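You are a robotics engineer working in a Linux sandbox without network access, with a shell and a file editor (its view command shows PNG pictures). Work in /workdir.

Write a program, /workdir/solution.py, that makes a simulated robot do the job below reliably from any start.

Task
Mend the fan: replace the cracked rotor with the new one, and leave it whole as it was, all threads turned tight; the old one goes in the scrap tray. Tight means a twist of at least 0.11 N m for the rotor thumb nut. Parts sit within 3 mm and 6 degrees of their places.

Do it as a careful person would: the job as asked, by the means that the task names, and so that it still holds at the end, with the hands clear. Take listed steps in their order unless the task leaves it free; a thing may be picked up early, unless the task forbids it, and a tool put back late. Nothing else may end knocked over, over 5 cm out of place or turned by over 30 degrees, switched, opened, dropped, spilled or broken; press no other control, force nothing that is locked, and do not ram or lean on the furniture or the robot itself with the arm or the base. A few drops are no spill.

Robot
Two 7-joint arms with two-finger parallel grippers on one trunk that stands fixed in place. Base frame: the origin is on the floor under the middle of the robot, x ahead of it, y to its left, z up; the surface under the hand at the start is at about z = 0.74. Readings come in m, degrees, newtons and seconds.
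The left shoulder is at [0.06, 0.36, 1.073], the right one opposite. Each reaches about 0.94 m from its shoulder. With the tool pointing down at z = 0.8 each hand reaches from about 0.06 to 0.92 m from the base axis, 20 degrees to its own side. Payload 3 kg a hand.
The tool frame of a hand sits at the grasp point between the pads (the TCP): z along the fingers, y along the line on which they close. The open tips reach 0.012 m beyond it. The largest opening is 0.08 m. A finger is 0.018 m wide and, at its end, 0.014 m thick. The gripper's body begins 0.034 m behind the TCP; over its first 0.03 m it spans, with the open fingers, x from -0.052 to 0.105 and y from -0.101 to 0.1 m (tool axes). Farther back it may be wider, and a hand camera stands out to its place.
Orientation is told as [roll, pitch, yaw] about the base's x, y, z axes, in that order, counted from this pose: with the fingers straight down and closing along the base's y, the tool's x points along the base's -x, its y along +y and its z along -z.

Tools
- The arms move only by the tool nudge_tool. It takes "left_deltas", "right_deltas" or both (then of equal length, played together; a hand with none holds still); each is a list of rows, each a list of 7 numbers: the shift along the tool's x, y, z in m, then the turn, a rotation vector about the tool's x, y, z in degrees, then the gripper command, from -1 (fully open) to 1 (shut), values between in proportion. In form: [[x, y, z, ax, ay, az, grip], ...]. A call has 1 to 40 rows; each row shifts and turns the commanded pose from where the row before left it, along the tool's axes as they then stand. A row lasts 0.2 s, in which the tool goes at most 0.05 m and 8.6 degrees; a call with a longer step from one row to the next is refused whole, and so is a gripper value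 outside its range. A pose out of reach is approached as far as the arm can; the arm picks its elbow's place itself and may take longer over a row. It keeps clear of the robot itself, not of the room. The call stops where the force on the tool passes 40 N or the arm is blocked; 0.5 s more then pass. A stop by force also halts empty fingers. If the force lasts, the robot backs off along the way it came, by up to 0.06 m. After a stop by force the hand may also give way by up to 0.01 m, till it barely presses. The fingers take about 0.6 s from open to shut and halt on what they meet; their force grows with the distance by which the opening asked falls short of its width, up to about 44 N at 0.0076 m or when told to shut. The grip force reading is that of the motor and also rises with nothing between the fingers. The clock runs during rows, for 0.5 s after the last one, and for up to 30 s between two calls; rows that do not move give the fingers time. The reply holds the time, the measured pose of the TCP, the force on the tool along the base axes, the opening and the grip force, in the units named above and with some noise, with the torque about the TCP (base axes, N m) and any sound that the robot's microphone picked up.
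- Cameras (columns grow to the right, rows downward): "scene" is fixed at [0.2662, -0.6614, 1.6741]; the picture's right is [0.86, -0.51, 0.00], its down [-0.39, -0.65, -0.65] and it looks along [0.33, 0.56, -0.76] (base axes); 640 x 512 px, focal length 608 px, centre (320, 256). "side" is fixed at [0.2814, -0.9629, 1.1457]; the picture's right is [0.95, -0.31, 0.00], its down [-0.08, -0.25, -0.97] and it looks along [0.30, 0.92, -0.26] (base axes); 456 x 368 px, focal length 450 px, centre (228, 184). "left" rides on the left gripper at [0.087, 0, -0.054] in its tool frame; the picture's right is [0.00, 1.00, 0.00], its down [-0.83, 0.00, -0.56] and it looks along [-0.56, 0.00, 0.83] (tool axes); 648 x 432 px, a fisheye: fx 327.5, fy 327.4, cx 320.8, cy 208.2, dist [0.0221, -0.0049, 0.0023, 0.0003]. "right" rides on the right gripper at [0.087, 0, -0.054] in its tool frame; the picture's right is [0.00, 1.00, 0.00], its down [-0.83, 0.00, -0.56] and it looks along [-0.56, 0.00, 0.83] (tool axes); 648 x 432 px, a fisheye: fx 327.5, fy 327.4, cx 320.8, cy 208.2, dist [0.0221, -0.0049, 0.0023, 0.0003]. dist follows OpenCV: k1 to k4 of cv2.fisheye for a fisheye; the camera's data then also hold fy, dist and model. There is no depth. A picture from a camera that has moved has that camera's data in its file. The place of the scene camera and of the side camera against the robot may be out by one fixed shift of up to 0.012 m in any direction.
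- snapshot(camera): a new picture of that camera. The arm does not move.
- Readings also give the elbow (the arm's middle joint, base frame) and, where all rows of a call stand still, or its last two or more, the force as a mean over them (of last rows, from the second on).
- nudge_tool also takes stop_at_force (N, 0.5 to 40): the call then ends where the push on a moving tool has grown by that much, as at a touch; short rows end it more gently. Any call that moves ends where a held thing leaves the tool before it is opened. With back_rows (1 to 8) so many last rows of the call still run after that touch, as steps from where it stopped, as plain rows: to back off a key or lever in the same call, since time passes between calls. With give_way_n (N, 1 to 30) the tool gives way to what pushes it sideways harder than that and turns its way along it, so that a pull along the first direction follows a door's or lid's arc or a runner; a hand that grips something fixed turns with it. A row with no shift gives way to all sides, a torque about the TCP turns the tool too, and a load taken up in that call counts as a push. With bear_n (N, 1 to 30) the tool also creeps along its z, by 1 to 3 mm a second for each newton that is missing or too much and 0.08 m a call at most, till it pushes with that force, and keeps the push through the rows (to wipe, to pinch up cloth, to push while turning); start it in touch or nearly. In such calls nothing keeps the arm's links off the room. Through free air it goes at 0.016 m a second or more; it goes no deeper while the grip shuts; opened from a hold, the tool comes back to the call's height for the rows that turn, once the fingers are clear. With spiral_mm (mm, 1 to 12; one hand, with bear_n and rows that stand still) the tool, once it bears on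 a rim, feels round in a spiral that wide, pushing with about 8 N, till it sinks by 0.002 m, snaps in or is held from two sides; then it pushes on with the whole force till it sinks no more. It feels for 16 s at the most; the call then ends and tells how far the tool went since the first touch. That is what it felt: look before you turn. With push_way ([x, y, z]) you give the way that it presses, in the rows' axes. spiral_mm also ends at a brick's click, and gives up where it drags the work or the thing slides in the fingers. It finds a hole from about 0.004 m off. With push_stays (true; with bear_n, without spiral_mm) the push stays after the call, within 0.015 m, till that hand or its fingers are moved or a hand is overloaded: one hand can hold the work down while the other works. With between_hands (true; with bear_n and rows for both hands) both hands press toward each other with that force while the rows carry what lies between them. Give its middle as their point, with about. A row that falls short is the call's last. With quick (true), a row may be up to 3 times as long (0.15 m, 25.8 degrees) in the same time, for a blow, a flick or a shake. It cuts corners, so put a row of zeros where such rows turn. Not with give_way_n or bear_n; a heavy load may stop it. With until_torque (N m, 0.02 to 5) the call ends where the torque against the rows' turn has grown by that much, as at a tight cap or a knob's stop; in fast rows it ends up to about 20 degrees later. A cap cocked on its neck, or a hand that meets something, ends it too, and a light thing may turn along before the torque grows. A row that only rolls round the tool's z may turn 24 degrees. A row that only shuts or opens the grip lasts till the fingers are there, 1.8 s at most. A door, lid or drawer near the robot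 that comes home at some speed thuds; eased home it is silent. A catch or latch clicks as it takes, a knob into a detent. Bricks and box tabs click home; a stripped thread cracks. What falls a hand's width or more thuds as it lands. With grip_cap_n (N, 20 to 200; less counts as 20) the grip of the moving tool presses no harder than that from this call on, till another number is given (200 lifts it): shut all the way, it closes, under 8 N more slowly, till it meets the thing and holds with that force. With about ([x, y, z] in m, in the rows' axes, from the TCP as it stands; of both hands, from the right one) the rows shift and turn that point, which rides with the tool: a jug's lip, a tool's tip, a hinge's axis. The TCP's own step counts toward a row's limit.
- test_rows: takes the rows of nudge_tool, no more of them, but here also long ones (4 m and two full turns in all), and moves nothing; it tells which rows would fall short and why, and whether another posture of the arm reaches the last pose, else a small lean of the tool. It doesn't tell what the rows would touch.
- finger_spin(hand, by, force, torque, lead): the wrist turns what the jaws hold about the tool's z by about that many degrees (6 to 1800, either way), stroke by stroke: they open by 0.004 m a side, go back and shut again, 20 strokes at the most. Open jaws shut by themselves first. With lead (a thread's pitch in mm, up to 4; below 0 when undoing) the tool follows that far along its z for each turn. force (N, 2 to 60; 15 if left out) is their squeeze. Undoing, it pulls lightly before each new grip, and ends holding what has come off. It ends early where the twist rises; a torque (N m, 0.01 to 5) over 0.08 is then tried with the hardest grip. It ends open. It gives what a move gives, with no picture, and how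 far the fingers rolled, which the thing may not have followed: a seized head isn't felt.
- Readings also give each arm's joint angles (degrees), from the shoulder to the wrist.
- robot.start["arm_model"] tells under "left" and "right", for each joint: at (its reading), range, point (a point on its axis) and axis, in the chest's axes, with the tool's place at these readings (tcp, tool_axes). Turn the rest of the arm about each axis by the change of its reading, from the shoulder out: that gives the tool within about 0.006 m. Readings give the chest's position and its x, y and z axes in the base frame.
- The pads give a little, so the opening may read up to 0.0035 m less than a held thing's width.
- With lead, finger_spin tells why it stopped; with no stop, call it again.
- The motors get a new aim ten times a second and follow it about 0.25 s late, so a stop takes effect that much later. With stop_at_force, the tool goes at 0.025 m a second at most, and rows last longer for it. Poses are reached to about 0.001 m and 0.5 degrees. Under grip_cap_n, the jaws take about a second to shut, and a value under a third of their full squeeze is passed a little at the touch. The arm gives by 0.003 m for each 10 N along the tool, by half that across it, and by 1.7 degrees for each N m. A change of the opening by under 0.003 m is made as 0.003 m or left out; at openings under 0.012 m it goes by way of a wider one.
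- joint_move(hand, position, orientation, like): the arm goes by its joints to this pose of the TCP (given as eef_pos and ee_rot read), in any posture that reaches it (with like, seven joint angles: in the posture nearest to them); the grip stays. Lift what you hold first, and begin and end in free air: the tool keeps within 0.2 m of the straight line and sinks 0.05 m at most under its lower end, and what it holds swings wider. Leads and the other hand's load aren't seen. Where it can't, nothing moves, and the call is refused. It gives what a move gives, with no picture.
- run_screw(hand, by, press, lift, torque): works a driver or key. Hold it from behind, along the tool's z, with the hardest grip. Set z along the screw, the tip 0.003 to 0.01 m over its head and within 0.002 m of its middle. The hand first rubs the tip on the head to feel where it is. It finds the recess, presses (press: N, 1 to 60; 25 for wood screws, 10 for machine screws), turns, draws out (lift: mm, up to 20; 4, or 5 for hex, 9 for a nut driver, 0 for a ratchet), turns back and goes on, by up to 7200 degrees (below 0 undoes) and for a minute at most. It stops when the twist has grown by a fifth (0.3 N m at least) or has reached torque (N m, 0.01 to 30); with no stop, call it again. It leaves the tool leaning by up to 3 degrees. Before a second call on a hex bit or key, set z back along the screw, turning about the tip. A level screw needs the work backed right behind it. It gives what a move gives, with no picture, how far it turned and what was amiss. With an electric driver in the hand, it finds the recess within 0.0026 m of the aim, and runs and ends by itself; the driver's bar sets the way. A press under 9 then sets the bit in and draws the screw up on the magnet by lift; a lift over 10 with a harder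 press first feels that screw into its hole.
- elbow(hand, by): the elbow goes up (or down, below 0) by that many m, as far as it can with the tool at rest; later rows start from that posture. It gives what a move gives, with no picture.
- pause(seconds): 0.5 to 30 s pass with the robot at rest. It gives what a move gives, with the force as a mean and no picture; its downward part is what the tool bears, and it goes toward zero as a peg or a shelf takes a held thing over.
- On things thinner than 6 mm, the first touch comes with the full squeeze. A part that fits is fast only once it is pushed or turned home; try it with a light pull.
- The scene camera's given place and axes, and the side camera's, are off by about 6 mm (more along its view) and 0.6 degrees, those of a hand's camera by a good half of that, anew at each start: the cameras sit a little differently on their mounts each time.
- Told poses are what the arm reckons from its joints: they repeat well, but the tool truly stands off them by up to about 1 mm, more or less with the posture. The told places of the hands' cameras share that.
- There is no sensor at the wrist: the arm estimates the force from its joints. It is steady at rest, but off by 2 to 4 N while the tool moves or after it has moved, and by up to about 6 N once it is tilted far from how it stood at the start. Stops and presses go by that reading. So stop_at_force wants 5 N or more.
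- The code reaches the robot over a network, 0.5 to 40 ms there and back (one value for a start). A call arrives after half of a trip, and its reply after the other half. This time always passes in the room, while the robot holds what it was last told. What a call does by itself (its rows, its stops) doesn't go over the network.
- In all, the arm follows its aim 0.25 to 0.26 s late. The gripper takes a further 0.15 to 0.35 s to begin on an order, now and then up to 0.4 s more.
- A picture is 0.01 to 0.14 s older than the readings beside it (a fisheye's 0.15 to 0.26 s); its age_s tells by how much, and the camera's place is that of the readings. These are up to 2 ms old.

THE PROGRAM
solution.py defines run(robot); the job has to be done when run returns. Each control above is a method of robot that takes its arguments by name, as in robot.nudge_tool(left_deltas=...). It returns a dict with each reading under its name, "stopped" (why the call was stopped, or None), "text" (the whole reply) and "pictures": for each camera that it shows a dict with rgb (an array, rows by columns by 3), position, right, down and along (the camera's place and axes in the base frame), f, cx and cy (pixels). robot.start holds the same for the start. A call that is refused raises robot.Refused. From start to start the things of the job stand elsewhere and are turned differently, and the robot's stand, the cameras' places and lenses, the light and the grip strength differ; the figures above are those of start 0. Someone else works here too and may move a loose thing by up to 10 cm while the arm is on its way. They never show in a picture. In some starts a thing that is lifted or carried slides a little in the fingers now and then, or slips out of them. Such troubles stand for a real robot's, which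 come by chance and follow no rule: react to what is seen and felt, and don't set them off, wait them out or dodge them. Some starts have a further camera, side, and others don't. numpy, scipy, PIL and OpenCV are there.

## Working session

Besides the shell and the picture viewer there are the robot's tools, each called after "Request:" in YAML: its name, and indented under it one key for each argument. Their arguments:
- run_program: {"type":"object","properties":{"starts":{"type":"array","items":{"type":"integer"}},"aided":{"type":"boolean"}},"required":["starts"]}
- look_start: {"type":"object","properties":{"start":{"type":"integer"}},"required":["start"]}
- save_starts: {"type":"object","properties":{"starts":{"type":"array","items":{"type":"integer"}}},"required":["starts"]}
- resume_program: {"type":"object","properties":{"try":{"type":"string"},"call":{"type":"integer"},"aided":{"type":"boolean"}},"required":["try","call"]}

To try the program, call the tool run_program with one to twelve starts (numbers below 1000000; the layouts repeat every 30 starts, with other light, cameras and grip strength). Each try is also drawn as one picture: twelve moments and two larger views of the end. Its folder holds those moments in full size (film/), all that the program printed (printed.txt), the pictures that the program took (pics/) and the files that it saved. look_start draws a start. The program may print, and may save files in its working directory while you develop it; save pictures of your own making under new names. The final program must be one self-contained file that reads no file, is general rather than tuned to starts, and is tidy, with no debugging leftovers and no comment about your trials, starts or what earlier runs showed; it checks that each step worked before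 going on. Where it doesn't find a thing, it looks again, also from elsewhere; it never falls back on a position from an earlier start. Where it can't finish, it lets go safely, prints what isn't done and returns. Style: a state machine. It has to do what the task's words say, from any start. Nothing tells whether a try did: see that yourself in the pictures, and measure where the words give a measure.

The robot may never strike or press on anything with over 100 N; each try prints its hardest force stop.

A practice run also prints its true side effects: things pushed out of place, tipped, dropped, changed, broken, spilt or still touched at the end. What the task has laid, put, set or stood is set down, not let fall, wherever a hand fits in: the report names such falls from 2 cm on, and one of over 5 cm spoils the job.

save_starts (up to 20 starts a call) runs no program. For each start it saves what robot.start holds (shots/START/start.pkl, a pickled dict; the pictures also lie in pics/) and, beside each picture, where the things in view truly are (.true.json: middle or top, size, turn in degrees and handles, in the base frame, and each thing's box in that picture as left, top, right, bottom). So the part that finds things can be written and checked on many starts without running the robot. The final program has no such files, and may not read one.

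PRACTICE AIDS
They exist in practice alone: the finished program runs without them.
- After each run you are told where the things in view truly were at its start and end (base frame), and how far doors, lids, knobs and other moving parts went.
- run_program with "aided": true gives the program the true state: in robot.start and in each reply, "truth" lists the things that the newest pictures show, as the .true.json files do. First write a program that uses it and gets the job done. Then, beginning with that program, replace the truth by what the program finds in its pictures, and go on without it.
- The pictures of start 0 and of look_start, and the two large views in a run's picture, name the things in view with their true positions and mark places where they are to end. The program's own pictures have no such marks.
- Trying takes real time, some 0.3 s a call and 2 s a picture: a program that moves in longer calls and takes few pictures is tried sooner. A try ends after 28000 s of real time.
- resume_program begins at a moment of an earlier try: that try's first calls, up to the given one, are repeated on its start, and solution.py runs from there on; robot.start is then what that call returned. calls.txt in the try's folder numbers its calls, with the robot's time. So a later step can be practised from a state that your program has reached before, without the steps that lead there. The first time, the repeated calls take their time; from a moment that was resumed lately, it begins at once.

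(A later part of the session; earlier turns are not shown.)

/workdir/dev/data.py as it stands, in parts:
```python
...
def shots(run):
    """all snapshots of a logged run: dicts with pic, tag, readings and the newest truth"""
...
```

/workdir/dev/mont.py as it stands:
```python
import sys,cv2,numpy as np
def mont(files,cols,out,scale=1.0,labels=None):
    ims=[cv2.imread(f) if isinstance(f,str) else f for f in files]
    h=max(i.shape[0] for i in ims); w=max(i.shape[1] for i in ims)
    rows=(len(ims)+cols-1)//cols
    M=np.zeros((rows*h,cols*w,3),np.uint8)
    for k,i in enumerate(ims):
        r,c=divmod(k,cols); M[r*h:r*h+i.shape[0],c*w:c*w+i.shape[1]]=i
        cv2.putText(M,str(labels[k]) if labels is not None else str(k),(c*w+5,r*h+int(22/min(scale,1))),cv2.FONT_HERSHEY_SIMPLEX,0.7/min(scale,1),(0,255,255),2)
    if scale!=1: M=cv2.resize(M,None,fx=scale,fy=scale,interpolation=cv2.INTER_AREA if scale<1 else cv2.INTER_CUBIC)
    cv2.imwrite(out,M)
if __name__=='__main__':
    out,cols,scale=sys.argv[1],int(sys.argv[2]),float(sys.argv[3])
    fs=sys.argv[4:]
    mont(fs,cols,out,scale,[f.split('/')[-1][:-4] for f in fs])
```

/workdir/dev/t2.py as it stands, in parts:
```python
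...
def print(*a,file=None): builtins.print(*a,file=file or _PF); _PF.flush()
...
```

```bash
cd /workdir; cat src/p1_see.py; cat src/p2_hand.py
```

```text
# ---------------------------------------------------------------- geometry

def turn(degrees, axis="z"):
    return Rotation.from_euler(axis, degrees, degrees=True).as_matrix()


def wrap(degrees, period=360.0):
    return (degrees + period / 2) % period - period / 2


def unit(v):
    return v / np.maximum(np.linalg.norm(v, axis=-1, keepdims=True), 1e-12)


def gap(a, b):
    """Distance between two places, seen from above."""
    return math.hypot(a[0] - b[0], a[1] - b[1])


def circle(radius, z=0.0, count=48):
    a = np.linspace(0, 2 * np.pi, count, endpoint=False)
    return np.column_stack([radius * np.cos(a), radius * np.sin(a), np.full(count, z)])


class Pose:
    """Place and axes of a thing or a tool."""

    def __init__(self, p, R=None):
        self.p = np.array(p, float)
        self.R = np.eye(3) if R is None else R

    def __mul__(self, other):
        return Pose(self.p + self.R @ other.p, self.R @ other.R)

    def inverse(self):
        return Pose(-self.R.T @ self.p, self.R.T)

    def place(self, points):
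        return self.p + np.asarray(points) @ self.R.T

    def at_height(self, z):
        return Pose([self.p[0], self.p[1], z], self.R)

    def raised(self, by):
        return self.at_height(self.p[2] + by)

    def backed(self, by):
        """This pose, moved along its own z."""
        return self * Pose([0, 0, by])

    def stepped(self, step):
        """This pose after a shift and a turn (m, radians) along its own axes."""
        return self * Pose(step[:3], Rotation.from_rotvec(step[3:]).as_matrix())

    @property
    def yaw(self):
        return math.degrees(math.atan2(-self.R[0, 1], self.R[1, 1]))

    @property
    def tilt(self):
        return math.degrees(math.acos(np.clip(self.R[2, 2], -1, 1)))


def upright(xy, z, yaw=0.0):
    return Pose([xy[0], xy[1], z], turn(yaw))


# ---------------------------------------------------------------- shapes
# A shape is a list of pieces. A piece has a colour and gives its outline as seen from an eye:
# closed loops of points, each with +1 if the piece lies inside the loop and -1 if outside.

def spread(corners, count):
    loop = np.vstack([corners, corners[:1]])
    run = np.r_[0, np.cumsum(np.linalg.norm(np.diff(loop, axis=0), axis=1))]
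    at = (np.arange(count) + 0.5) * run[-1] / count
    return np.column_stack([np.interp(at, run, axis) for axis in loop.T])


class Solid:
    """A convex piece, given by points on its skin."""

    def __init__(self, colour, points, count=60):
        self.colour, self.points, self.count = colour, np.array(points, float), count

    def outline(self, eye):
        rays = self.points - eye
        axes = np.linalg.svd(rays.mean(0)[None])[2]
        flat = rays @ axes[1:].T / np.abs(rays @ axes[0])[:, None]
        hull = cv2.convexHull(flat.astype(np.float32), returnPoints=False)[:, 0]
        return [(spread(self.points[hull], self.count), 1)]


class Sheet:
    """A thin piece, given by the corners of its rim."""

    def __init__(self, colour, corners, count=60):
        self.colour, self.points = colour, spread(np.array(corners, float), count)

    def outline(self, eye):
        return [(self.points, 1)]


class Hoop:
    """A level ring of round wire."""

    def __init__(self, colour, radius, z, wire, count=110):
        self.colour, self.points, self.wire = colour, circle(radius, z, count), wire

    def outline(self, eye):
        along = np.roll(self.points, -1, 0) - np.roll(self.points, 1, 0)
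        side = unit(np.cross(along, self.points - eye))
        side *= self.wire * np.sign(np.sum(side[:, :2] * self.points[:, :2]))
        return [(self.points + side, 1), (self.points - side, -1)]


def drum(colour, radius, low, high, round_top=0.0, round_foot=0.0, y=0.0, count=60):
    """An upright cylinder with rounded edges."""
    rings = []
    for a in np.linspace(0, np.pi / 2, 5):
        rings.append(circle(radius - round_top * (1 - np.cos(a)), high - round_top * (1 - np.sin(a))))
        rings.append(circle(radius - round_foot * (1 - np.cos(a)), low + round_foot * (1 - np.sin(a))))
    return Solid(colour, np.vstack(rings) + [0, y, 0], count)


def tab(side, low, high):
    return Solid("pale", [[x, side * y, z] for x in (-TAB_HALF, TAB_HALF) for y in (TAB_ROOT, TAB_END)
                          for z in (low, high)], 70)


# ---------------------------------------------------------------- pictures

# Colours as ranges of log(red / green), log(blue / green) and log(green), counted from the table top's.
COLOURS = {
    "red": ((0.40, 9), (-0.15, 9), (-9, 9)),
    "orange": ((0.15, 0.62), (-9, -0.22), (-9, 9)),
    "green": ((-9, -0.42), (-9, 0.52), (-9, 9)),
    "blue": ((-9, -0.36), (0.50, 9), (-9, 9)),
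    "pale": ((-0.42, -0.08), (0.16, 0.50), (-0.55, 9)),
    "grey": ((-0.42, -0.08), (0.16, 0.50), (-1.1, 9)),
    "tan": ((-0.15, 0.15), (-0.40, -0.08), (-9, 9)),
    "wood": ((-0.08, 0.08), (-0.08, 0.10), (-0.9, 9)),
}


def sample(image, uv):
    flat = uv.reshape(len(uv), -1, 2).astype(np.float32)
    values = cv2.remap(image, flat[..., 0], flat[..., 1], cv2.INTER_LINEAR)
    return values.reshape(uv.shape[:-1] + image.shape[2:])


class Camera:
    """What has been learnt of one camera: how it sits on its mount and how it shows the table top."""

    def __init__(self):
        self.mount = Pose([0, 0, 0])
        self.wood = None


class View:
    """One picture with its lens and place."""

    def __init__(self, picture, camera):
        self.camera = camera
        self.told = Pose(picture["position"], Rotation.from_matrix(
            np.array([picture["right"], picture["down"], picture["along"]]).T).as_matrix())
        self.focal = np.array([picture["f"], picture.get("fy", picture["f"])])
        self.centre = np.array([picture["cx"], picture["cy"]])
        self.dist = picture.get("dist")
        self.rgb = cv2.GaussianBlur(np.asarray(picture["rgb"], np.float32), (0, 0), 0.7)
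        self.size = np.array(self.rgb.shape[1::-1])
        red, green, blue = np.moveaxis(np.log(self.rgb + 6), -1, 0)
        self.tint = np.dstack([red - green, blue - green, green])
        self.masks = {}
        if camera.wood is None:
            camera.wood = self.table_tint()

    @property
    def pose(self):
        return self.told * self.camera.mount

    def stretch(self, angle):
        return 1 + sum(k * angle ** (2 * i + 2) for i, k in enumerate(self.dist))

    def project(self, points):
        pose = self.pose
        q = (np.asarray(points) - pose.p) @ pose.R
        if self.dist is None:
            scale = 1 / np.maximum(q[..., 2], 1e-6)
        else:
            off = np.hypot(q[..., 0], q[..., 1]) + 1e-12
            angle = np.arctan2(off, q[..., 2])
            scale = angle * self.stretch(angle) / off
        return self.centre + self.focal * q[..., :2] * scale[..., None]

    def on_level(self, uv, z):
        """Where the ray through a pixel meets the level z."""
        xy = (np.asarray(uv) - self.centre) / self.focal
        if self.dist is None:
            ray = np.r_[xy, 1]
        else:
            angle = off = np.linalg.norm(xy) + 1e-12
            for _ in range(8):
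                angle = off / self.stretch(angle)
            ray = np.r_[xy / off * math.sin(angle), math.cos(angle)]
        pose = self.pose
        ray = pose.R @ ray
        return pose.p + ray * (z - pose.p[2]) / min(ray[2], -0.05)

    def shows(self, uv, margin=2):
        return np.all((uv >= margin) & (uv < self.size - 1 - margin), axis=-1)

    def table_tint(self):
        """The commonest tint of the working surface in front of the robot."""
        x, y = np.mgrid[0.35:0.9:0.01, -0.6:0.6:0.01]
        uv = self.project(np.dstack([x, y, np.full_like(x, TABLE)])).reshape(-1, 2)
        tints = sample(self.tint, uv[self.shows(uv)])
        warmth = tints[:, 0] - tints[:, 1]
        tints = tints[warmth > np.percentile(warmth, 85) - 0.2]
        tint = np.median(tints, 0)
        return np.median(tints[np.linalg.norm(tints[:, :2] - tint[:2], axis=1) < 0.1], 0)

    def mask(self, colour):
        """How well each pixel fits a colour, from 0 to 1."""
        if colour not in self.masks:
            low, high = np.array(COLOURS[colour], np.float32).T
            tint = self.tint - self.camera.wood.astype(np.float32)
            inside = np.minimum(tint - low, high - tint).min(-1)
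            self.masks[colour] = np.clip(0.5 + inside / 0.08, 0, 1)
        return self.masks[colour]

    def share(self, colour, points):
        """How well the picture fits a colour at these places; nan where it doesn't show them."""
        uv = self.project(points)
        return np.where(self.shows(uv), sample(self.mask(colour), uv), np.nan)

    def edges(self, colour, uv, outward, reach):
        """How far out from each pixel, along its normal, the colour ends; nan where it doesn't."""
        t = np.arange(-reach - 2, reach + 2.01, 0.5)
        lines = uv[:, None] + t[:, None] * outward[:, None]
        fits, rgb = sample(self.mask(colour), lines), sample(self.rgb, lines)
        drop = fits[:, :-8] - fits[:, 8:]
        steep = np.linalg.norm(rgb[:, 2:] - rgb[:, :-2], axis=-1) / (np.linalg.norm(rgb, axis=-1).mean(1)[:, None] + 40)
        before, here, after = steep[:, 2:-4], steep[:, 3:-3], steep[:, 4:-2]
        t = t[4:-4]
        good = (drop > 0.4) & (here > 0.015) & (here >= before) & (here >= after) & self.shows(lines[:, 4:-4], 4)
        score = np.where(good, drop * np.sqrt(here) * (1 - 0.5 * (t / reach) ** 2), 0)
        best = np.arange(len(uv)), score.argmax(1)
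        peak = 0.25 * (before - after)[best] / np.minimum((before - 2 * here + after)[best], -1e-9)
        return np.where(score[best] > 0, t[best[1]] + peak, np.nan)

    def compare(self, shape, pose, reach):
        """Outline points of a shape, the pixels gained per metre that each moves, and how far off the edges lie."""
        eye = pose.inverse().place(self.pose.p)
        found = []
        for piece in shape:
            for loop, sign in piece.outline(eye):
                points = pose.place(loop)
                uv = self.project(points)
                along = np.roll(uv, -1, 0) - np.roll(uv, 1, 0)
                outward = unit(np.column_stack([along[:, 1], -along[:, 0]]))
                outward *= sign * np.sign(np.sum((uv - uv.mean(0)) * outward))
                gain = np.column_stack([np.sum((self.project(points + 1e-5 * axis) - uv) * outward, 1)
                                        for axis in np.eye(3)]) / 1e-5
                found.append((points, gain, self.edges(piece.colour, uv, outward, reach)))
        return [np.concatenate(column) for column in zip(*found)]


def fit(shape, guess, views, shift, swing=(0, 0, 0), reach=12, tune=None):
    """Moves a shape till its outline lies on the edges in the views.

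    shift (m) and swing (degrees) tell how far off the guess may be, along and about its own axes.
    With tune, that camera's place on its mount is fitted too.
    Gives the pose and the share of the outline that lies on an edge.
    """
    mount = [MOUNT_SHIFT] * 3 + [math.radians(MOUNT_SWING)] * 3 if tune else [0] * 6
    sigma = np.r_[shift, np.radians(swing), mount]
    state = np.zeros(12)
    pose, support = guess, 0.0
    for span in (reach, reach, max(reach // 2, 3), max(reach // 3, 3), 3, 2, 2):
        slopes, offs = [], []
        for view in views:
            points, gain, off = view.compare(shape, pose, span)
            lens = view.pose
            slopes.append(np.hstack([gain @ pose.R, np.cross(points - pose.p, gain) @ pose.R,
                                     -gain @ lens.R, -np.cross(points - lens.p, gain) @ lens.R]))
            offs.append(off)
        slope, off = np.vstack(slopes) * sigma, np.concatenate(offs)
        seen = np.isfinite(off)
        slope, off = slope[seen], off[seen]
        step = np.zeros(12)
        for scale in (span / 2, span / 3, span / 5, span / 5):
            weight = EDGE_WEIGHT / (1 + ((off - slope @ step) / scale) ** 2) ** 2
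            step = np.linalg.solve((slope.T * weight) @ slope + np.eye(12), (slope.T * weight) @ off - state)
        support = np.sum(np.abs(off - slope @ step) < 1.0) / len(seen)
        state += step
        pose = pose.stepped((step * sigma)[:6])
        if tune:
            tune.mount = tune.mount.stepped((step * sigma)[6:])
    return pose, support
# ---------------------------------------------------------------- arms

class Trouble(Exception):
    """A step did not go as it should."""


class Hand:
    """One arm. Its poses are those of the TCP, with z up the hand and x pointing away from its camera."""

    TOOL = np.diag([-1.0, 1.0, -1.0])

    def __init__(self, robot, name, readings):
        self.robot, self.name, self.readings = robot, name, readings
        self.side = 1 if name == "left" else -1
        model = robot.start["arm_model"][name]
        self.shoulder = np.add(robot.start["chest position"], model["point"][0])
        self.roll_range = model["range"][6]
        self.camera = Camera()
        self.grip = -1.0
        self.load = None
        self.sounds = set()

    def reading(self, key):
        return self.readings[f"{self.name}_{key}"]

    @property
    def pose(self):
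        return Pose(self.reading("eef_pos"), turn(self.reading("ee_rot"), "xyz"))

    @property
    def width(self):
        return self.reading("gripper_width")

    @property
    def push(self):
        return self.reading("wrist_force")[2]

    def call(self, control, **arguments):
        try:
            reply = getattr(self.robot, control)(**arguments)
        except self.robot.Refused as refusal:
            raise Trouble(f"{control} was refused: {refusal}") from refusal
        self.readings.update(reply)
        for sounds in re.findall(r"heard: (.*)", reply["text"]):
            self.sounds.update(re.findall(r"\w+", sounds))
        return reply

    def bearing(self, place):
        return math.degrees(math.atan2(place[1] - self.shoulder[1], place[0] - self.shoulder[0]))

    def roll(self, pose, near=None):
        """About what the last joint reads at a pose."""
        near = np.mean(self.roll_range) if near is None else near
        return near + wrap(self.side * (pose.yaw - self.bearing(pose.p)) - near)

    def reaches(self, pose):
        wrist = pose.place([0, 0, WRIST]) - self.shoulder
        return (NEAREST < math.hypot(*wrist[:2]) and np.linalg.norm(wrist) < FARTHEST
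                and self.roll_range[0] + 20 < self.roll(pose) < self.roll_range[1] - 20)

    def rows(self, start, goal, step, pace=8.0):
        """Rows along the straight way between two poses; the wrist rolls round the side that it can."""
        now = self.roll(start, self.reading("joint angles")[6])
        spin = self.side * (self.roll(goal) - now) + wrap(self.bearing(goal.p) - self.bearing(start.p))
        if abs(wrap(spin)) < 15:
            spin = wrap(spin)
        lean = Rotation.from_matrix(start.R.T @ turn(-spin) @ goal.R).as_rotvec(degrees=True)
        count = max(1, math.ceil(np.linalg.norm(goal.p - start.p) / step),
                    math.ceil((abs(spin) + np.linalg.norm(lean)) / pace))
        rows, axes = [], start.R
        for part in np.arange(1, count + 1) / count:
            new = turn(spin * part) @ start.R @ Rotation.from_rotvec(lean * part, degrees=True).as_matrix()
            shift = self.TOOL @ axes.T @ (goal.p - start.p) / count
            swing = self.TOOL @ Rotation.from_matrix(axes.T @ new).as_rotvec(degrees=True)
            rows.append([*shift.tolist(), *swing.tolist(), self.grip])
            axes = new
        return rows

    def rest(self, count):
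        return [[0.0] * 6 + [self.grip]] * count

    def play(self, rows, **options):
        """Plays rows and tells whether a touch or a search ended them; any other stop is trouble."""
        for first in range(0, len(rows), 40):
            reply = self.call("nudge_tool", **{f"{self.name}_deltas": rows[first:first + 40]}, **options)
            stop = reply["stopped"] or ""
            if self.load and self.grip > 0.9 and self.width < self.load.width - 0.006:
                raise Trouble(f"the {self.load.name} has slipped out of the {self.name} hand")
            if "out of reach" in reply["text"]:
                raise Trouble(f"the {self.name} hand fell short")
            if stop and (not options or "its limit" in stop):
                raise Trouble(f"the {self.name} hand was stopped: {stop}")
            if stop:
                return True
        return False

    def move(self, goal, step=0.03):
        self.play(self.rows(self.pose, goal, step))

    def settle(self, goal, step=0.015):
        """Moves to a pose and takes out what the arm misses it by."""
        for _ in range(3):
            self.move(goal, step)
            miss = self.pose.inverse() * goal
            if np.linalg.norm(miss.p) < 0.0005 and miss.tilt < 0.4 and abs(miss.yaw) < 0.3:
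                return

    def feel(self, goal, force=6, step=0.004):
        """Moves slowly toward a pose and tells whether it met something on the way."""
        return self.play(self.rows(self.pose, goal, step), stop_at_force=force)

    def travel(self, goal, level=0.0, step=0.03):
        """Goes up to a level, across and down."""
        level = max(level or CROSSING, goal.p[2])
        if self.pose.p[2] < level - 0.005:
            self.move(self.pose.at_height(level), step)
        self.move(goal.at_height(level), step)
        self.raise_elbow()
        if goal.p[2] < level:
            self.move(goal, step)

    def raise_elbow(self):
        """Brings back an elbow that has swung aside, where it could meet the other arm or the things."""
        out = unit((self.pose.place([0, 0, WRIST]) - self.shoulder)[:2])
        elbow = self.reading("elbow") - self.shoulder
        if abs(out[0] * elbow[1] - out[1] * elbow[0]) > 0.09:
            self.call("elbow", hand=self.name, by=0.3)

    def open_to(self, opening):
        """Sets the opening that the next rows ask for."""
        self.grip = 1 - 2 * opening / 0.08

    def jaws(self, opening):
        self.open_to(opening)
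        self.play(self.rest(1))

    def ease(self):
        """Takes off the push that the arm still bears down with."""
        for _ in range(4):
            if self.push < 6:
                return
            self.move(self.pose.raised((self.push - 2) / STIFFNESS), 0.004)

    def look(self):
        self.play(self.rest(2))
        return View(self.call("snapshot", camera=self.name)["pictures"][self.name], self.camera)
```

```bash
cd /workdir; cat dev/t2.py; cat dev/h.py; cat dev/log.py; cat dev/data.py
```

```text
import math
import numpy as np
from scipy.spatial.transform import Rotation as Rot
DOWN=np.diag([-1.,1.,-1.]); P=np.array
def rz(a): return Rot.from_euler('z',a,degrees=True).as_matrix()
def down(yaw=0,lean=0): return rz(yaw)@Rot.from_euler('y',lean,degrees=True).as_matrix()@DOWN
import builtins
def print(*a,file=None): builtins.print(*a,file=file or _PF); _PF.flush()
_PF=open('prints.txt','w')
class Hand:
    def __init__(s,job,name):
        s.job=job; s.name=name; s.side=1 if name=='left' else -1; s.grip=-1.; s.resync()
    def rd(s,k): return s.job.last[s.name+'_'+k]
    def pose(s): return P(s.rd('eef_pos')),Rot.from_euler('xyz',s.rd('ee_rot'),degrees=True).as_matrix()@DOWN
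    def resync(s): s.p,s.R=s.pose(); s.n=0
    def yaw(s,R):
        y=math.degrees(math.atan2(-R[0,1],R[1,1])); return (y+90*s.side+180)%360-180-90*s.side
    def rows(s,p,R,step):
        dy=s.yaw(R)-s.yaw(s.R); rest=Rot.from_matrix(s.R.T@rz(-dy)@R).as_rotvec(degrees=True)
        n=max(1,math.ceil(np.linalg.norm(p-s.p)/step),math.ceil((abs(dy)+np.linalg.norm(rest))/8)); out=[];Rc=s.R
        for i in range(1,n+1):
            Rn=rz(dy*i/n)@s.R@Rot.from_rotvec(rest*i/n,degrees=True).as_matrix()
            out.append([*map(float,Rc.T@(p-s.p)/n),*map(float,Rot.from_matrix(Rc.T@Rn).as_rotvec(degrees=True)),s.grip]); Rc=Rn
        return out
    def send(s,rows,**k): return s.job.call('nudge_tool',**{s.name+'_deltas':rows},**k)
    def move(s,p,R=None,step=0.04,w=None,**k):
        p=P(p,float); R=s.R if R is None else R
        if w is not None: s.grip=1-2*w/0.08
        rows=s.rows(p,R,step)
        for i in range(0,len(rows),40):
            rep=s.send(rows[i:i+40],**k)
            if rep['stopped'] or 'out of reach' in rep['text']: s.resync(); return False
        mp,mR=s.pose(); g=1/(s.n+1); s.n=min(s.n+1,3)
        if np.linalg.norm(mp-p)>0.002: g=1; s.n=1
        s.p=p+g*(mp-p); s.R=R@Rot.from_rotvec(g*Rot.from_matrix(R.T@mR).as_rotvec()).as_matrix()
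        return True
    def z(s,z,**k): return s.move([s.p[0],s.p[1],z],**k)
    def travel(s,p,R,w=None,top=0.99):
        if s.p[2]<top-0.005: s.z(top)
        s.move([p[0],p[1],max(top,p[2])],R,w=w)
        if p[2]<top: s.move(p,R)
    def jaws(s,w):
        s.grip=1-2*w/0.08; s.send([[0]*6+[s.grip]]); return s.rd('gripper_width')
    def bear(s,n,**k):
        r=s.send([[0]*6+[s.grip]]*8,bear_n=n,**k); s.resync(); return r
    def snap(s,tag): s.send([[0]*6+[s.grip]]*3); s.job.robot.note('snap',tag); s.job.call('snapshot',camera=s.name)
    def orbit(s,tag,xy,z,yaws=(0,50,-50,-110)):
        R0=s.R; p0=s.p.copy()
        for y in yaws: s.move([*xy[:2],z],down(y*s.side)); s.snap('orbit '+tag)
        s.move([*xy[:2],z],R0); s.move(p0,R0)
class Job:
    def __init__(s,robot):
        s.robot=robot; s.last=dict(robot.start); s.T={}; s.clips=[]; s.see(robot.start)
        s.L=Hand(s,'left'); s.Rr=Hand(s,'right')
    def see(s,rep):
        for t in rep.get('truth',[]):
            if t['name']!='guard clip': s.T[t['name']]=t
        c=[t for t in rep.get('truth',[]) if t['name']=='guard clip']
        if c: s.clips=c
    def call(s,name,**k):
        rep=getattr(s.robot,name)(**k); s.last.update(rep); s.see(rep); return rep
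    def at(s,name,near=None):
        t=s.T[name] if name!='clip' else min(s.clips,key=lambda t:np.linalg.norm(P(t['centre'][:2])-near[:2]))
        c=P(t.get('centre',t.get('top')),float)
        if name.endswith(' rotor'): a=math.radians(t['yaw']); c-=0.0065*P([math.cos(a),math.sin(a),0])
        s.tilt=t.get('tilt',0); return c
    def fan(s): return s.at('table fan')[:2],s.T['table fan']['yaw']+90
    def pin(s,h):
        c,y=s.fan(); return c+(rz(y)@[0,0.118*h.side,0])[:2]
    def inhand(s,h,name,tag):
        h.snap(tag); p,R=h.pose(); o=R.T@(s.at(name,p)-p); w=h.rd('gripper_width')
        print(f"{s.last['time_s']:6.1f} {tag:18s} in hand {np.round(o*1000,1)} tilt {s.tilt} yaw {s.T[name]['yaw']-h.yaw(R) if name in s.T else 0:.0f} w {w}")
        if w<0.01 or np.linalg.norm(o)>0.05: s.call('snapshot',camera='scene'); print('LOST',s.at(name,p),s.tilt); raise StopIteration
        return R@o
    def park(s,h):
        c,_=s.fan(); h.travel([min(c[0],0.5),c[1]+0.4*h.side,1.03],down(0),w=0.06)
    def hold(s,h):
        R=down(-90*h.side); c,_=s.fan(); h.travel([*c,0.99],R,w=0.065); h.snap('knob'); c=s.at('fan guard')[:2]
        h.move([*c,0.96],R); h.move([*c,0.942],R,step=0.01); h.jaws(0); h.bear(24,push_stays=True)
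    def unhold(s,h):
        h.z(h.p[2]+0.008,step=0.004); h.jaws(0.065); h.z(0.99)
    def put(s,h,name,xy,z,R,w):
        h.travel([*xy,z+0.04],R); s.inhand(h,name,name+' over spot'); h.z(z+0.01); h.z(z-0.012,step=0.002,stop_at_force=5); h.jaws(w); h.z(h.p[2]+0.05); h.snap(name+' set down')
    def take(s,h,name,near,z,R,w):
        h.travel([*near[:2],0.95],R,w=w); h.snap(name+' far'); c=s.at(name,near)
        if np.linalg.norm(c[:2]-near[:2])>0.004: print('MOVED',name,c[:2]-near[:2])
        for i in range(3):
            h.move([*c[:2],z+0.045],R); h.snap(name+' near'); d=s.at(name,c)
            if np.linalg.norm(d-c)<0.003: break
            print('MOVED late',name,d-c); c=d
        h.move([*c[:2],z],R,step=0.015,stop_at_force=8); h.jaws(0); s.inhand(h,name,name+' gripped'); h.z(z+0.05); s.inhand(h,name,name+' lifted')
    def insert(s,h,name,xy,R,zover,zin,zhome):
        h.travel([*xy(),zover+0.02],R); o=s.inhand(h,name,name+' over fan')
        dz=-o[2]-{'fan guard':0.030,'new rotor':0.0185,'rotor thumb nut':0.006}[name]; zover+=dz; zin+=dz; zhome+=dz
        if name=='fan guard': R=down(h.yaw(h.R)+s.T['table fan']['yaw']-s.T[name]['yaw'])
        h.move([*(xy()-o[:2]),zover],R,step=0.01); s.inhand(h,name,name+' aimed')
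        h.z(zhome-0.004,step=0.003,stop_at_force=6)
        if h.p[2]>zin:
            print('   caught at',h.p[2]); h.bear(8,spiral_mm=4); h.z(zhome-0.004,step=0.003,stop_at_force=6)
        print('   in at',h.p[2])
    def spot(s,h,rad,taken,lo=0.27):
        c,_=s.fan(); best=None
        for x in np.arange(-0.25+rad+0.03,0.3,0.02):
            for y in np.arange(0.1,0.68-rad,0.02):
                q=c+[x,y*h.side]
                if np.linalg.norm(q-[0.06,0.36*h.side])>0.7 or np.linalg.norm(q-[0.06,0.36*h.side])<0.28 or math.hypot(x,y)<lo or (h.side<0 and x>0.0): continue
                cl=min([np.linalg.norm(q-o)-r-rad for o,r in taken]+[x+0.25-rad,0.7-y-rad]); sc=min(cl,0.07)-0.1*math.hypot(x,y)
                if best is None or sc>best[0]: best=(sc,q)
        taken.append((best[1],rad)); return best[1]
    def go(s):
        L,R=s.L,s.Rr
        for h,o in((L,R),(R,L)):
            c,_=s.fan() if 'table fan' in s.T else (s.at('fan guard')[:2],0)
            if h is L: o.move([c[0]-0.05,c[1]-0.35,1.1],down(0)); o.snap('survey')
            h.travel([c[0]-0.05,c[1]+0.35*h.side,1.1],down(0)); h.snap('survey')
            for yaw,z in((0,1.03),(50,0.985),(0,0.985),(-50,0.985),(-120*h.side,1.01)):
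                h.move([*c,z],down(yaw)); h.snap('calib')
            s.park(h)
        taken=[(s.at('new rotor')[:2],0.085),(s.at('tfan scrap')[:2],0.135)]
        sp={'guard':s.spot(L,0.13,taken,0.3),'nut':s.spot(L,0.015,taken),L:s.spot(L,0.01,taken),R:s.spot(R,0.01,taken)}
        for h,o in((R,L),(L,R)):
            s.hold(o); Rr=down(-90*h.side); q=s.pin(h)
            h.travel([q[0],q[1]+0.06*h.side,0.96],Rr,w=0.04); h.move([*q,0.94],Rr); h.snap('clip on pin'); h.move([*q,0.903],Rr,step=0.015); h.jaws(0); s.inhand(h,'clip','clip gripped')
            h.z(0.935,step=0.003); print('   ','pop' in s.last['text']); s.inhand(h,'clip','clip pulled'); h.move([q[0],q[1]+0.06*h.side,0.96])
            s.put(h,'clip',sp[h],0.756,down(0),0.04); s.unhold(o); s.park(o)
        s.park(R); c,_=s.fan(); G=down(0)
        L.travel([*c,0.99],G,w=0.065); L.snap('guard on fan'); L.orbit('unclipped',c,0.99); L.move([*c,0.942],G,step=0.015); L.jaws(0); s.inhand(L,'fan guard','guard gripped'); L.z(0.97,step=0.005); s.inhand(L,'fan guard','guard lifted')
        s.put(L,'fan guard',sp['guard'],0.799,G,0.065); L.orbit('guard',sp['guard'],0.87,(0,50,-50))
        L.travel([*c,0.95],G,w=0.05); L.snap('nut on fan'); L.orbit('nut on',c,0.96); c,_=s.fan(); L.move([*c,0.910],G,step=0.015)
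        for i in range(8):
            r=s.call('finger_spin',hand='left',by=-720,lead=-1.25); L.resync()
            if 'come off' in r['text']: break
            L.grip=1-2*L.rd('gripper_width')/0.08; L.move([*s.fan()[0],s.at('rotor thumb nut')[2]+0.006],down(L.yaw(L.R)))
        L.jaws(0); s.inhand(L,'rotor thumb nut','nut off'); L.z(0.95); s.put(L,'rotor thumb nut',sp['nut'],0.756,G,0.05); s.park(L)
        R.travel([*c,0.94],G,w=0.055); R.snap('old rotor'); c,_=s.fan(); R.move([*c,0.8955],G,step=0.015); R.jaws(0); s.inhand(R,'cracked rotor','old gripped'); R.z(0.95,step=0.006); s.inhand(R,'cracked rotor','old lifted')
        t=s.at('tfan scrap'); R.travel([*t[:2],0.9],G); R.snap('tray'); R.orbit('tray',t,0.95,(0,40,-40)); print('tray moved',s.at('tfan scrap')-t); s.put(R,'cracked rotor',s.at('tfan scrap')[:2],0.7795,G,0.055); s.park(R)
        L.travel([*c,0.95],G,w=0.055); L.snap('bare shaft'); L.orbit('bare',c,0.96); L.travel([*taken[0][0],0.9],G); L.z(0.83); L.orbit('rotor',s.at('new rotor'),0.83,(0,30,60,-30,-60,-90))
        s.take(L,'new rotor',taken[0][0],0.7755,G,0.055); s.insert(L,'new rotor',lambda:s.fan()[0],G,0.95,0.92,0.8955); L.jaws(0.055); L.z(0.95); L.snap('rotor fitted')
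        s.take(L,'rotor thumb nut',sp['nut'],0.756,G,0.05); s.insert(L,'rotor thumb nut',lambda:s.fan()[0],G,0.93,0.9215,0.918)
        for i in range(6):
            r=s.call('finger_spin',hand='left',by=720,lead=1.25,torque=0.16); L.resync(); print('   ',r['stopped'],s.at('rotor thumb nut'),s.T['rotor thumb nut']['yaw'],s.fan())
            L.grip=1-2*L.rd('gripper_width')/0.08; L.move([*s.fan()[0],s.at('rotor thumb nut')[2]+0.006],down(0)); L.snap('spun')
            if 'stopped' in r['text']: break
        L.move(L.p,down(20)); L.jaws(0); y0=s.fan()[1]
        for i in range(12):
            L.move(L.p,down(20-4*(i+1))); L.snap('tighten'); print('    tight',i,s.T['rotor thumb nut']['yaw'],s.fan()[1],L.rd('moment')[2])
            if abs(s.fan()[1]-y0)>=2: break
        L.jaws(0.05); L.z(0.96); L.move(L.p,G); L.snap('nut fitted')
        s.take(L,'fan guard',sp['guard'],0.799,G,0.065); dy=s.T['fan guard']['yaw']+90
        s.insert(L,'fan guard',lambda:s.fan()[0],down(s.fan()[1]-dy),0.966,0.946,0.942); L.jaws(0.065); L.z(0.99); L.snap('guard fitted')
        for h,o in((R,L),(L,R)):
            Rr=down(-90*h.side); s.take(h,'clip',sp[h],0.756,G,0.04); s.hold(o); q=s.pin(h); h.travel([q[0],q[1]+0.06*h.side,0.96],Rr); h.move([*q,0.945],Rr); d=s.inhand(h,'clip','clip over pin')
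            h.move([*(q-d[:2]),0.925],step=0.01); h.snap('clip aimed'); h.z(0.898,step=0.003,stop_at_force=6)
            if h.p[2]>0.909: print('   caught',h.p[2]); h.bear(8,spiral_mm=4)
            r=s.last; i=-1
            for i in range(0 if 'snap' in r['text'] else 20):
                r=h.send([[0,0,0.0015,0,0,0,1]])
                if 'snap' in r['text'] or h.rd('wrist_force')[2]>35: break
            print('    push',i,'snap' in r['text'],h.rd('wrist_force'),h.pose()[0]); h.jaws(0.04); h.resync(); h.z(0.94); h.snap('clip fitted'); s.park(h); s.unhold(o); s.park(o)
def run(robot):
    try: Job(robot).go()
    except StopIteration: pass
    except Exception as e:
        import traceback; print(traceback.format_exc()); builtins.print('EXC',repr(e)[:200])
import math,cv2,numpy as np
from scipy.spatial.transform import Rotation
from data import *
from mont import mont
np.set_printoptions(precision=2,suppress=True,linewidth=170)
TABLE=0.74; TAB_HALF=0.012; TAB_ROOT=0.103; TAB_END=0.13; MOUNT_SHIFT=0.004; MOUNT_SWING=0.4; EDGE_WEIGHT=0.5
exec(open('/workdir/src/p1_see.py').read())
def draw(view,shape,pose,half=None,s=3,reach=3,at=None):
    im=cv2.resize(np.clip(view.rgb[...,::-1]*1.2,0,255).astype(np.uint8),None,fx=s,fy=s,interpolation=cv2.INTER_CUBIC)
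    P,g,off=view.compare(shape,pose,reach); uv=view.project(P)
    for q,o in zip(uv,off): cv2.circle(im,tuple(np.round((q+.5)*s-.5).astype(int).tolist()),1 if s<3 else 2,(0,255,0) if abs(o)<1 else (0,255,255) if np.isfinite(o) else (0,0,255),-1)
    if half:
        c=((uv.min(0)+uv.max(0))/2 if at is None else view.project(at))*s; h=half*s; im=cv2.copyMakeBorder(im,h,h,h,h,0); c=np.clip(c,0,view.size*s).astype(int); im=im[c[1]:c[1]+2*h,c[0]:c[0]+2*h]
    return im
def views(run):
    S=shots(run); cams={k:Camera() for k in('left','right','scene','side')}
    for s in S: s['view']=View(pic(s),cams[s['cam']])
    return S,cams
def tpose(s,name,z=None):
    t=s['T'][name]; c=np.array(t['centre'],float)
    if name.endswith('rotor'): a=math.radians(t['yaw']); c[:2]-=0.0065*np.array([math.cos(a),math.sin(a)])
    return upright(c,c[2] if z is None else z,t['yaw']+90)
def mvec(p): return np.r_[p.p*1000,Rotation.from_matrix(p.R).as_rotvec(degrees=True)]
CLOSED=[drum('green',0.0217,0.9225,0.941,0.001,0.003,count=80)]+[drum('red',0.00873,0.887,0.907,0.0024,0.0011,y=s*0.118) for s in(1,-1)]
def calibrated(run):
    S,cams=views(run)
    for h in('left','right'):
        C=[s for s in S if s['tag']=='calib' and s['cam']==h]
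        fit(CLOSED,upright(C[0]['T']['fan guard']['centre'],0),[s['view'] for s in C[1:]],(0.01,0.01,0),(0,0,5),reach=16,tune=cams[h])
    return S,cams
def ortho(v,pose,half,res):
    n=int(2*half/res); g=(np.arange(n)-(n-1)/2)*res; X,Y=np.meshgrid(g,-g)
    im=np.clip(sample(v.rgb,v.project(pose.place(np.dstack([X,Y,0*X]))))[...,::-1]*1.4,0,255).astype(np.uint8)
    for a in np.arange(-0.2,0.2,0.01):
        for b in np.arange(-0.2,0.2,0.01): cv2.circle(im,(int(round((n-1)/2+a/res)),int(round((n-1)/2-b/res))),1+(abs(a)+abs(b)<1e-6)*2,(0,255,255),-1)
    return im

import json as _json
class _Log:
    def __init__(s,r):
        s.r=r; s.start=r.start; s.Refused=r.Refused; s.n=0; s.f=open('log.txt','w'); s.j=open('log.jsonl','w'); s.tag=''; s.dump('start',{},r.start)
    def dump(s,name,a,rep):
        d={k:v for k,v in rep.items() if k not in('pictures','text','arm_model')}; d.update(n=s.n,call=name,args=a,tag=s.tag)
        s.j.write(_json.dumps(d,default=lambda o:np.asarray(o).tolist())+'\n'); s.j.flush()
    def note(s,*a): s.tag=' '.join(map(str,a)); print('#',s.tag,file=s.f); s.f.flush()
    def __getattr__(s,name):
        def call(**k):
            s.n+=1
            hs=[h for h in('left','right') if h+'_deltas' in k or k.get('hand')==h]
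            a={x:(v if not x.endswith('deltas') else (len(v),np.round(np.sum(v,0)[:6],4).tolist(),round(v[-1][6],2))) for x,v in k.items()}
            print(s.n,name[:5],*[f'{x[:5]}={v}' for x,v in a.items()],file=s.f); s.f.flush()
            rep=getattr(s.r,name)(**k)
            s.dump(name,a,rep)
            if name!='snapshot':
                for h in hs:
                    if h+'_eef_pos' in rep: print('    t',rep['time_s'],h[0],rep[h+'_eef_pos'],rep[h+'_ee_rot'],'F',rep[h+'_wrist_force'],'Mz',rep[h+'_moment'][2],'w',rep[h+'_gripper_width'],rep[h+'_finger_force'],file=s.f)
                for l in rep['text'].split('\n'):
                    if not any(l.startswith(k) for k in('left_','right_','chest','time_s','left joints','right joints','stops so')): print('    !',l,file=s.f)
            s.f.flush()
            return rep
        return call
_run=run
def run(robot):
    global _LOG
    _LOG=_Log(robot)
    _run(_LOG)
import json,glob,os,cv2,numpy as np
def shots(run):
    """all snapshots of a logged run: dicts with pic, tag, readings and the newest truth"""
    files=[f for f in sorted(glob.glob(f'/workdir/runs/{run}/pics/*.png'),key=lambda f:int(f.split('/')[-1].split('_')[0])) if '/000_' not in f]
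    out=[];T={};clips=[];last={}
    for l in open(f'/workdir/runs/{run}/log.jsonl'):
        d=json.loads(l); last.update(d)
        fresh=set()
        for t in d.get('truth') or []:
            if t['name']!='guard clip': T[t['name']]=t
            fresh.add(t['name'])
        c=[t for t in d.get('truth') or [] if t['name']=='guard clip']
        if d['call']=='snapshot':
            cam=d['args']['camera']; f=[files[len(out)]]; assert cam in f[0].split('/')[-1]
            out.append(dict(run=run,n=d['n'],tag=d['tag'][5:],cam=cam,file=f[0],rd=dict(last),T=dict(T),clips=c,fresh=fresh))
    return out
def pic(s):
    f=s if isinstance(s,str) else s['file']
    p=json.load(open(f[:-4]+'.json')); p={k:(np.array(v) if isinstance(v,list) else v) for k,v in p.items()}
    p['rgb']=cv2.imread(f)[...,::-1].copy(); return p
RUNS=['015_start1','015_start28']+['017_start%d'%s for s in(2,7,10,13,23,29)]; SET=['018_start17','018_start9','018_start4']
```

```bash
cd /workdir; cat dev/g2.py | head -80; ls dev runs; cat /tmp/head.py /tmp/tail.py; cut -c1-600 runs/019_start0/printed.txt | tail -4
```

```text
from h import *
from scipy.optimize import least_squares
def closed(q): return [drum('green',q[0],q[1],0.941,q[2],q[3],count=80)]+[drum('red',q[4],0.887,0.907,q[5],q[6],y=s*0.118) for s in(1,-1)]
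def shapefit(make,q,sets,sig,free=6,reach=3,n=4):
    """shape numbers q by bundle adjustment with a free pose per picture"""
    q=np.array(q,float); sig=np.array(sig,float); q0=q.copy()
    for it in range(n):
        H=np.diag(1/sig**2); b=(q0-q)/sig**2; sups=[]
        for k,(v,p,sh,sw) in enumerate(sets):
            vs=v if isinstance(v,list) else [v]; p,sup=fit(make(q),p,vs,sh,sw,reach=reach); sets[k]=(v,p,sh,sw); sups.append(sup)
            P,g,off=[np.concatenate(c) for c in zip(*[w.compare(make(q),p,max(3,reach-it)) for w in vs])]; ok=np.isfinite(off); Jq=[]
            for i in range(len(q)):
                d=q.copy(); d[i]+=2e-5
                P2=np.concatenate([p.place(l) for w in vs for pc in make(d) for l,_ in pc.outline(p.inverse().place(w.pose.p))]); Jq.append(np.clip(np.sum((P2-P)*g,1)/2e-5,-2e4,2e4))
            Jq=np.array(Jq).T[ok]; Jp=(np.hstack([g@p.R,np.cross(P-p.p,g)@p.R])*np.r_[sh,np.radians(sw)])[ok]; o=off[ok]; w=1/(1+(o/(0.8*max(1,reach-it-2)))**2)**2
            A=np.linalg.inv((Jp.T*w)@Jp+np.eye(6)); B=(Jq.T*w)@Jp
            H+=(Jq.T*w)@Jq-B@A@B.T; b+=(Jq.T*w)@o-B@A@((Jp.T*w)@o)
        q+=np.linalg.solve(H,b)
    print('q mm',q*1000,'+-',np.sqrt(np.diag(np.linalg.inv(H)))*1000,'support %.2f'%np.mean(sups)); return q
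if __name__=='__main__':
  q=[0.022,0.925,0.002,0.001,0.009,0.002,0.001]; D={r:views(r) for r in SET}
  for rnd in range(2):
    sets=[]
    for r,(S,cams) in D.items():
        for h in('left','right'):
            C=[s for s in S if s['tag']=='calib' and s['cam']==h]; V=[s['view'] for s in C]; cams[h].mount=Pose([0,0,0])
            t=upright(C[0]['T']['fan guard']['centre'],0)
            p,sup=fit(closed(q),t,V,(0.01,0.01,0),(0,0,5),reach=16,tune=cams[h])
            each=[fit(closed(q),p,[v],(0.01,0.01,0),(0,0,5),reach=4) for v in V]
            print(r,h[0],mvec(t.inverse()*p)[[0,1,5]],'%.2f'%sup,mvec(cams[h].mount),'each',np.array([mvec(p.inverse()*e)[:2] for e,_ in each]).ravel().round(1))
            sets+=[(v,p,(0.002,0.002,0.001),(0.3,0.3,1)) for v in V]
    q=shapefit(closed,q,sets,[0.001,0.003,0.002,0.002,0.001,0.002,0.002])
dev:
cam.py
data.py
e1.py
e10.py
e11.py
e12.py
e2.py
e3.py
e4.py
e5.py
e6.py
e7.py
e8.py
e9.py
g1.py
g2.py
g3.py
g4.py
h.py
lib0.py
log.py
lst.py
m.png
m_left.png
m_scene.png
mont.py
t1.py
t2.py

runs:
003_start0
004_start0
005_start0
006_start0
007_start0
008_start0
009_start0
010_start0
011_start0
012_start0
013_start0
014_start0
015_start1
015_start28
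016_start10
016_start13
016_start2
016_start23
016_start29
016_start7
017_start10
017_start13
017_start2
017_start23
017_start29
017_start7
018_start17
018_start4
018_start9
019_start0
import math,re,cv2,numpy as np
from scipy.spatial.transform import Rotation
TABLE=0.74; TAB_HALF=0.012; TAB_ROOT=0.103; TAB_END=0.13; MOUNT_SHIFT=0.004; MOUNT_SWING=0.4; EDGE_WEIGHT=0.5
WRIST=0.207; NEAREST=0.25; FARTHEST=0.8; CROSSING=0.99; STIFFNESS=2800

def run(robot):
    rd=dict(robot.start); L=Hand(robot,'left',rd)
    def show(t): print(t,L.reading('eef_pos'),L.reading('ee_rot'),np.round(L.reading('joint angles')),L.reading('elbow'),rd['time_s'])
    L.move(upright([0.5,0.4],1.05,-170)); show('a'); L.move(upright([0.4,0.3],1.05,80)); show('b'); L.move(upright([0.5,0.1],1.05,0)); show('c')
    r=L.call('elbow',hand='left',by=0.3); show('elbow'); print([l for l in r['text'].split('\n') if not l.startswith(('left_','right_','chest'))])
    r=L.call('elbow',hand='left',by=0.3); show('elbow')
    for g in([0.52,0.12],[0.45,0.3],[0.7,0.35],[0.701,0.352]):
        G=upright(g,1.0,10); o=[]
        for i in range(5): L.move(G,0.015); m=L.pose.inverse()*G; o.append(np.r_[m.p*1000,m.tilt,m.yaw].round(1).tolist())
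        print(o)
    P=L.pose
    for goals in([Pose([0.5,0.4,0.76],turn(180)@turn(45,'y')),Pose([0.5,0.4,0.76],turn(180)@turn(-25,'y'))],[Pose([0.3,0.3,0.76],turn(180)@turn(45,'y'))],[upright([1.0,0.3],0.8)]):
        rows=[];a=P
        for g in goals: rows+=L.rows(a,g,0.2,45); a=g
        r=robot.test_rows(left_deltas=rows); print({k:v for k,v in r.items() if not k.startswith(('left_','right_','chest'))})
[[-0.2, -0.1, 0.8, 0.1, -0.0], [0.1, -0.2, -0.8, 0.4, 0.0], [0.4, 0.0, 0.8, 0.4, -0.0], [0.2, 0.3, -0.3, 0.1, -0.0], [0.1, 0.3, -0.4, 0.1, -0.0]]
{'stopped': None, 'text': 'every row is in reach', 'every row is in reach': '', 'truth': [{'name': 'new rotor', 'centre': [0.675, 0.338, 0.757], 'size': [0.151, 0.162, 0.034], 'yaw': -151.0, 'tilt': 0, 'foot_top_z': [0.74, 0.774]}, {'name': 'fan guard', 'centre': [0.51, 0.05, 0.912], 'size': [0.26, 0.208, 0.058], 'yaw': -90.0, 'tilt': 0, 'foot_top_z': [0.883, 0.941]}, {'name': 'rotor thumb nut', 'centre': [0.51, 0.05, 0.904], 'size': [0.028, 0.028, 0.02], 'yaw': -90.0, 'tilt': 0, 'foot_top_z': [0.894, 0.914]}, {'name': 'guard clip', 'centre': [0.51, 0.168, 0.897], 'size': [0.018, 0.018, 0.02],
{'stopped': None, 'text': 'left hand would fall short: row 6 (row 6: joint 4 at its end (1 is at the shoulder); short by 0.023 m and 9.0 degrees; no clear posture reaches the last pose from here; it does with the tool turned by [11.0, 0.0, 11.0] degrees about the base axes)', 'left hand would fall short': 'row 6 (row 6: joint 4 at its end (1 is at the shoulder); short by 0.023 m and 9.0 degrees; no clear posture reaches the last pose from here; it does with the tool turned by [11.0, 0.0, 11.0] degrees about the base axes)', 'truth': [{'name': 'new rotor', 'centre': [0.675, 0.338, 0.757], 'size
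{'stopped': None, 'text': 'left hand would fall short: row 2 (row 2: the arm is stretched; short by 0.164 m and 5.0 degrees; no clear posture reaches the last pose from here)', 'left hand would fall short': 'row 2 (row 2: the arm is stretched; short by 0.164 m and 5.0 degrees; no clear posture reaches the last pose from here)', 'truth': [{'name': 'new rotor', 'centre': [0.675, 0.338, 0.757], 'size': [0.151, 0.162, 0.034], 'yaw': -151.0, 'tilt': 0, 'foot_top_z': [0.74, 0.774]}, {'name': 'fan guard', 'centre': [0.51, 0.05, 0.912], 'size': [0.26, 0.208, 0.058], 'yaw': -90.0, 'tilt': 0, 'foot_top_
```

View /workdir/start0/pics/000_scene.png

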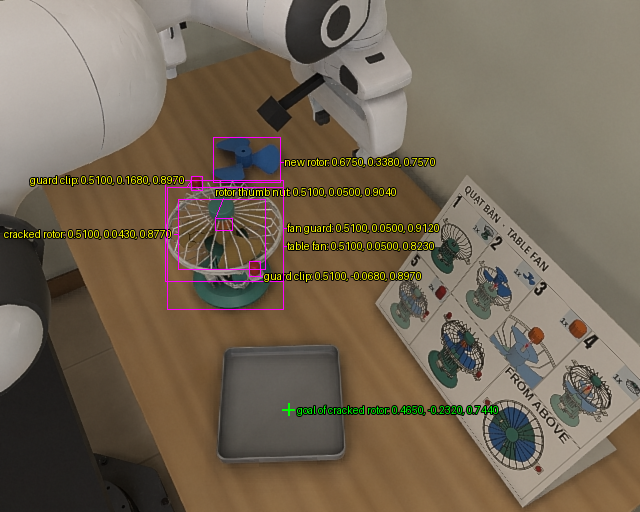

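```bash
cd /workdir/dev; cat mont.py; python -c "
from h import *
S=shots('018_start17')
print([(i,s['tag'],s['cam'][0]) for i,s in enumerate(S)])
"
```

```text
import sys,cv2,numpy as np
def mont(files,cols,out,scale=1.0,labels=None):
    ims=[cv2.imread(f) if isinstance(f,str) else f for f in files]
    h=max(i.shape[0] for i in ims); w=max(i.shape[1] for i in ims)
    rows=(len(ims)+cols-1)//cols
    M=np.zeros((rows*h,cols*w,3),np.uint8)
    for k,i in enumerate(ims):
        r,c=divmod(k,cols); M[r*h:r*h+i.shape[0],c*w:c*w+i.shape[1]]=i
        cv2.putText(M,str(labels[k]) if labels is not None else str(k),(c*w+5,r*h+int(22/min(scale,1))),cv2.FONT_HERSHEY_SIMPLEX,0.7/min(scale,1),(0,255,255),2)
    if scale!=1: M=cv2.resize(M,None,fx=scale,fy=scale,interpolation=cv2.INTER_AREA if scale<1 else cv2.INTER_CUBIC)
    cv2.imwrite(out,M)
if __name__=='__main__':
    out,cols,scale=sys.argv[1],int(sys.argv[2]),float(sys.argv[3])
    fs=sys.argv[4:]
    mont(fs,cols,out,scale,[f.split('/')[-1][:-4] for f in fs])
[(0, 'survey', 'r'), (1, 'survey', 'l'), (2, 'calib', 'l'), (3, 'calib', 'l'), (4, 'calib', 'l'), (5, 'calib', 'l'), (6, 'calib', 'l'), (7, 'survey', 'r'), (8, 'calib', 'r'), (9, 'calib', 'r'), (10, 'calib', 'r'), (11, 'calib', 'r'), (12, 'calib', 'r'), (13, 'knob', 'l'), (14, 'clip on pin', 'r'), (15, 'clip gripped', 'r'), (16, 'clip pulled', 'r'), (17, 'clip over spot', 'r'), (18, 'clip set down', 'r'), (19, 'knob', 'r'), (20, 'clip on pin', 'l'), (21, 'clip gripped', 'l'), (22, 'clip pulled', 'l'), (23, 'clip over spot', 'l'), (24, 'clip set down', 'l'), (25, 'guard on fan', 'l'), (26, 'orbit unclipped', 'l'), (27, 'orbit unclipped', 'l'), (28, 'orbit unclipped', 'l'), (29, 'orbit unclipped', 'l'), (30, 'guard gripped', 'l'), (31, 'guard lifted', 'l'), (32, 'fan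 guard over spot', 'l'), (33, 'fan guard set down', 'l'), (34, 'orbit guard', 'l'), (35, 'orbit guard', 'l'), (36, 'orbit guard', 'l'), (37, 'nut on fan', 'l'), (38, 'orbit nut on', 'l'), (39, 'orbit nut on', 'l'), (40, 'orbit nut on', 'l'), (41, 'orbit nut on', 'l'), (42, 'nut off', 'l'), (43, 'rotor thumb nut over spot', 'l'), (44, 'rotor thumb nut set down', 'l'), (45, 'old rotor', 'r'), (46, 'old gripped', 'r'), (47, 'old lifted', 'r'), (48, 'tray', 'r'), (49, 'orbit tray', 'r'), (50, 'orbit tray', 'r'), (51, 'orbit tray', 'r'), (52, 'cracked rotor over spot', 'r'), (53, 'cracked rotor set down', 'r'), (54, 'bare shaft', 'l'), (55, 'orbit bare', 'l'), (56, 'orbit bare', 'l'), (57, 'orbit bare', 'l'), (58, 'orbit bare', 'l'), (59, 'orbit rotor', 'l'), (60, 'orbit rotor', 'l'), (61, 'orbit rotor', 'l'), (62, 'orbit rotor', 'l'), (63, 'orbit rotor', 'l'), (64, 'orbit rotor', 'l'), (65, 'new rotor far', 'l'), (66, 'new rotor near', 'l'), (67, 'new rotor gripped', 'l'), (68, 'new rotor lifted', 'l'), (69, 'new rotor over fan', 'l'), (70, 'new rotor aimed', 'l'), (71, 'rotor fitted', 'l'), (72, 'rotor thumb nut far', 'l'), (73, 'rotor thumb nut near', 'l'), (74, 'rotor thumb nut gripped', 'l'), (75, 'rotor thumb nut lifted', 'l'), (76, 'rotor thumb nut over fan', 'l'), (77, 'rotor thumb nut aimed', 'l'), (78, 'spun', 'l'), (79, 'spun', 'l'), (80, 'spun', 'l'), (81, 'tighten', 'l'), (82, 'tighten', 'l'), (83, 'tighten', 'l'), (84, 'tighten', 'l'), (85, 'tighten', 'l'), (86, 'tighten', 'l'), (87, 'nut fitted', 'l'), (88, 'fan guard far', 'l'), (89, 'fan guard near', 'l'), (90, 'fan guard gripped', 'l'), (91, 'fan guard lifted', 'l'), (92, 'fan guard over fan', 'l'), (93, 'fan guard aimed', 'l'), (94, 'guard fitted', 'l'), (95, 'clip far', 'r'), (96, 'clip near', 'r'), (97, 'clip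 gripped', 'r'), (98, 'clip lifted', 'r'), (99, 'knob', 'l'), (100, 'clip over pin', 'r'), (101, 'clip aimed', 'r'), (102, 'clip fitted', 'r'), (103, 'clip far', 'l'), (104, 'clip near', 'l'), (105, 'clip gripped', 'l'), (106, 'clip lifted', 'l'), (107, 'knob', 'r'), (108, 'clip over pin', 'l'), (109, 'clip aimed', 'l'), (110, 'clip fitted', 'l')]
```

```bash
cd /workdir/dev; python -c "
from h import *
S=shots('018_start17')
I=[0,1,2,3,13,14,15,17,18,31,32,33,37,42,45,47,48,54,65,69]
mont([S[i]['file'] for i in I],4,'m.png',0.72,[S[i]['tag'] for i in I])
I=[70,71,72,73,74,76,77,78,81,87,88,92,93,94,95,96,100,101,102,110]
mont([S[i]['file'] for i in I],4,'m2.png',0.72,[S[i]['tag'] for i in I])
"
```

```text
(no output)
```

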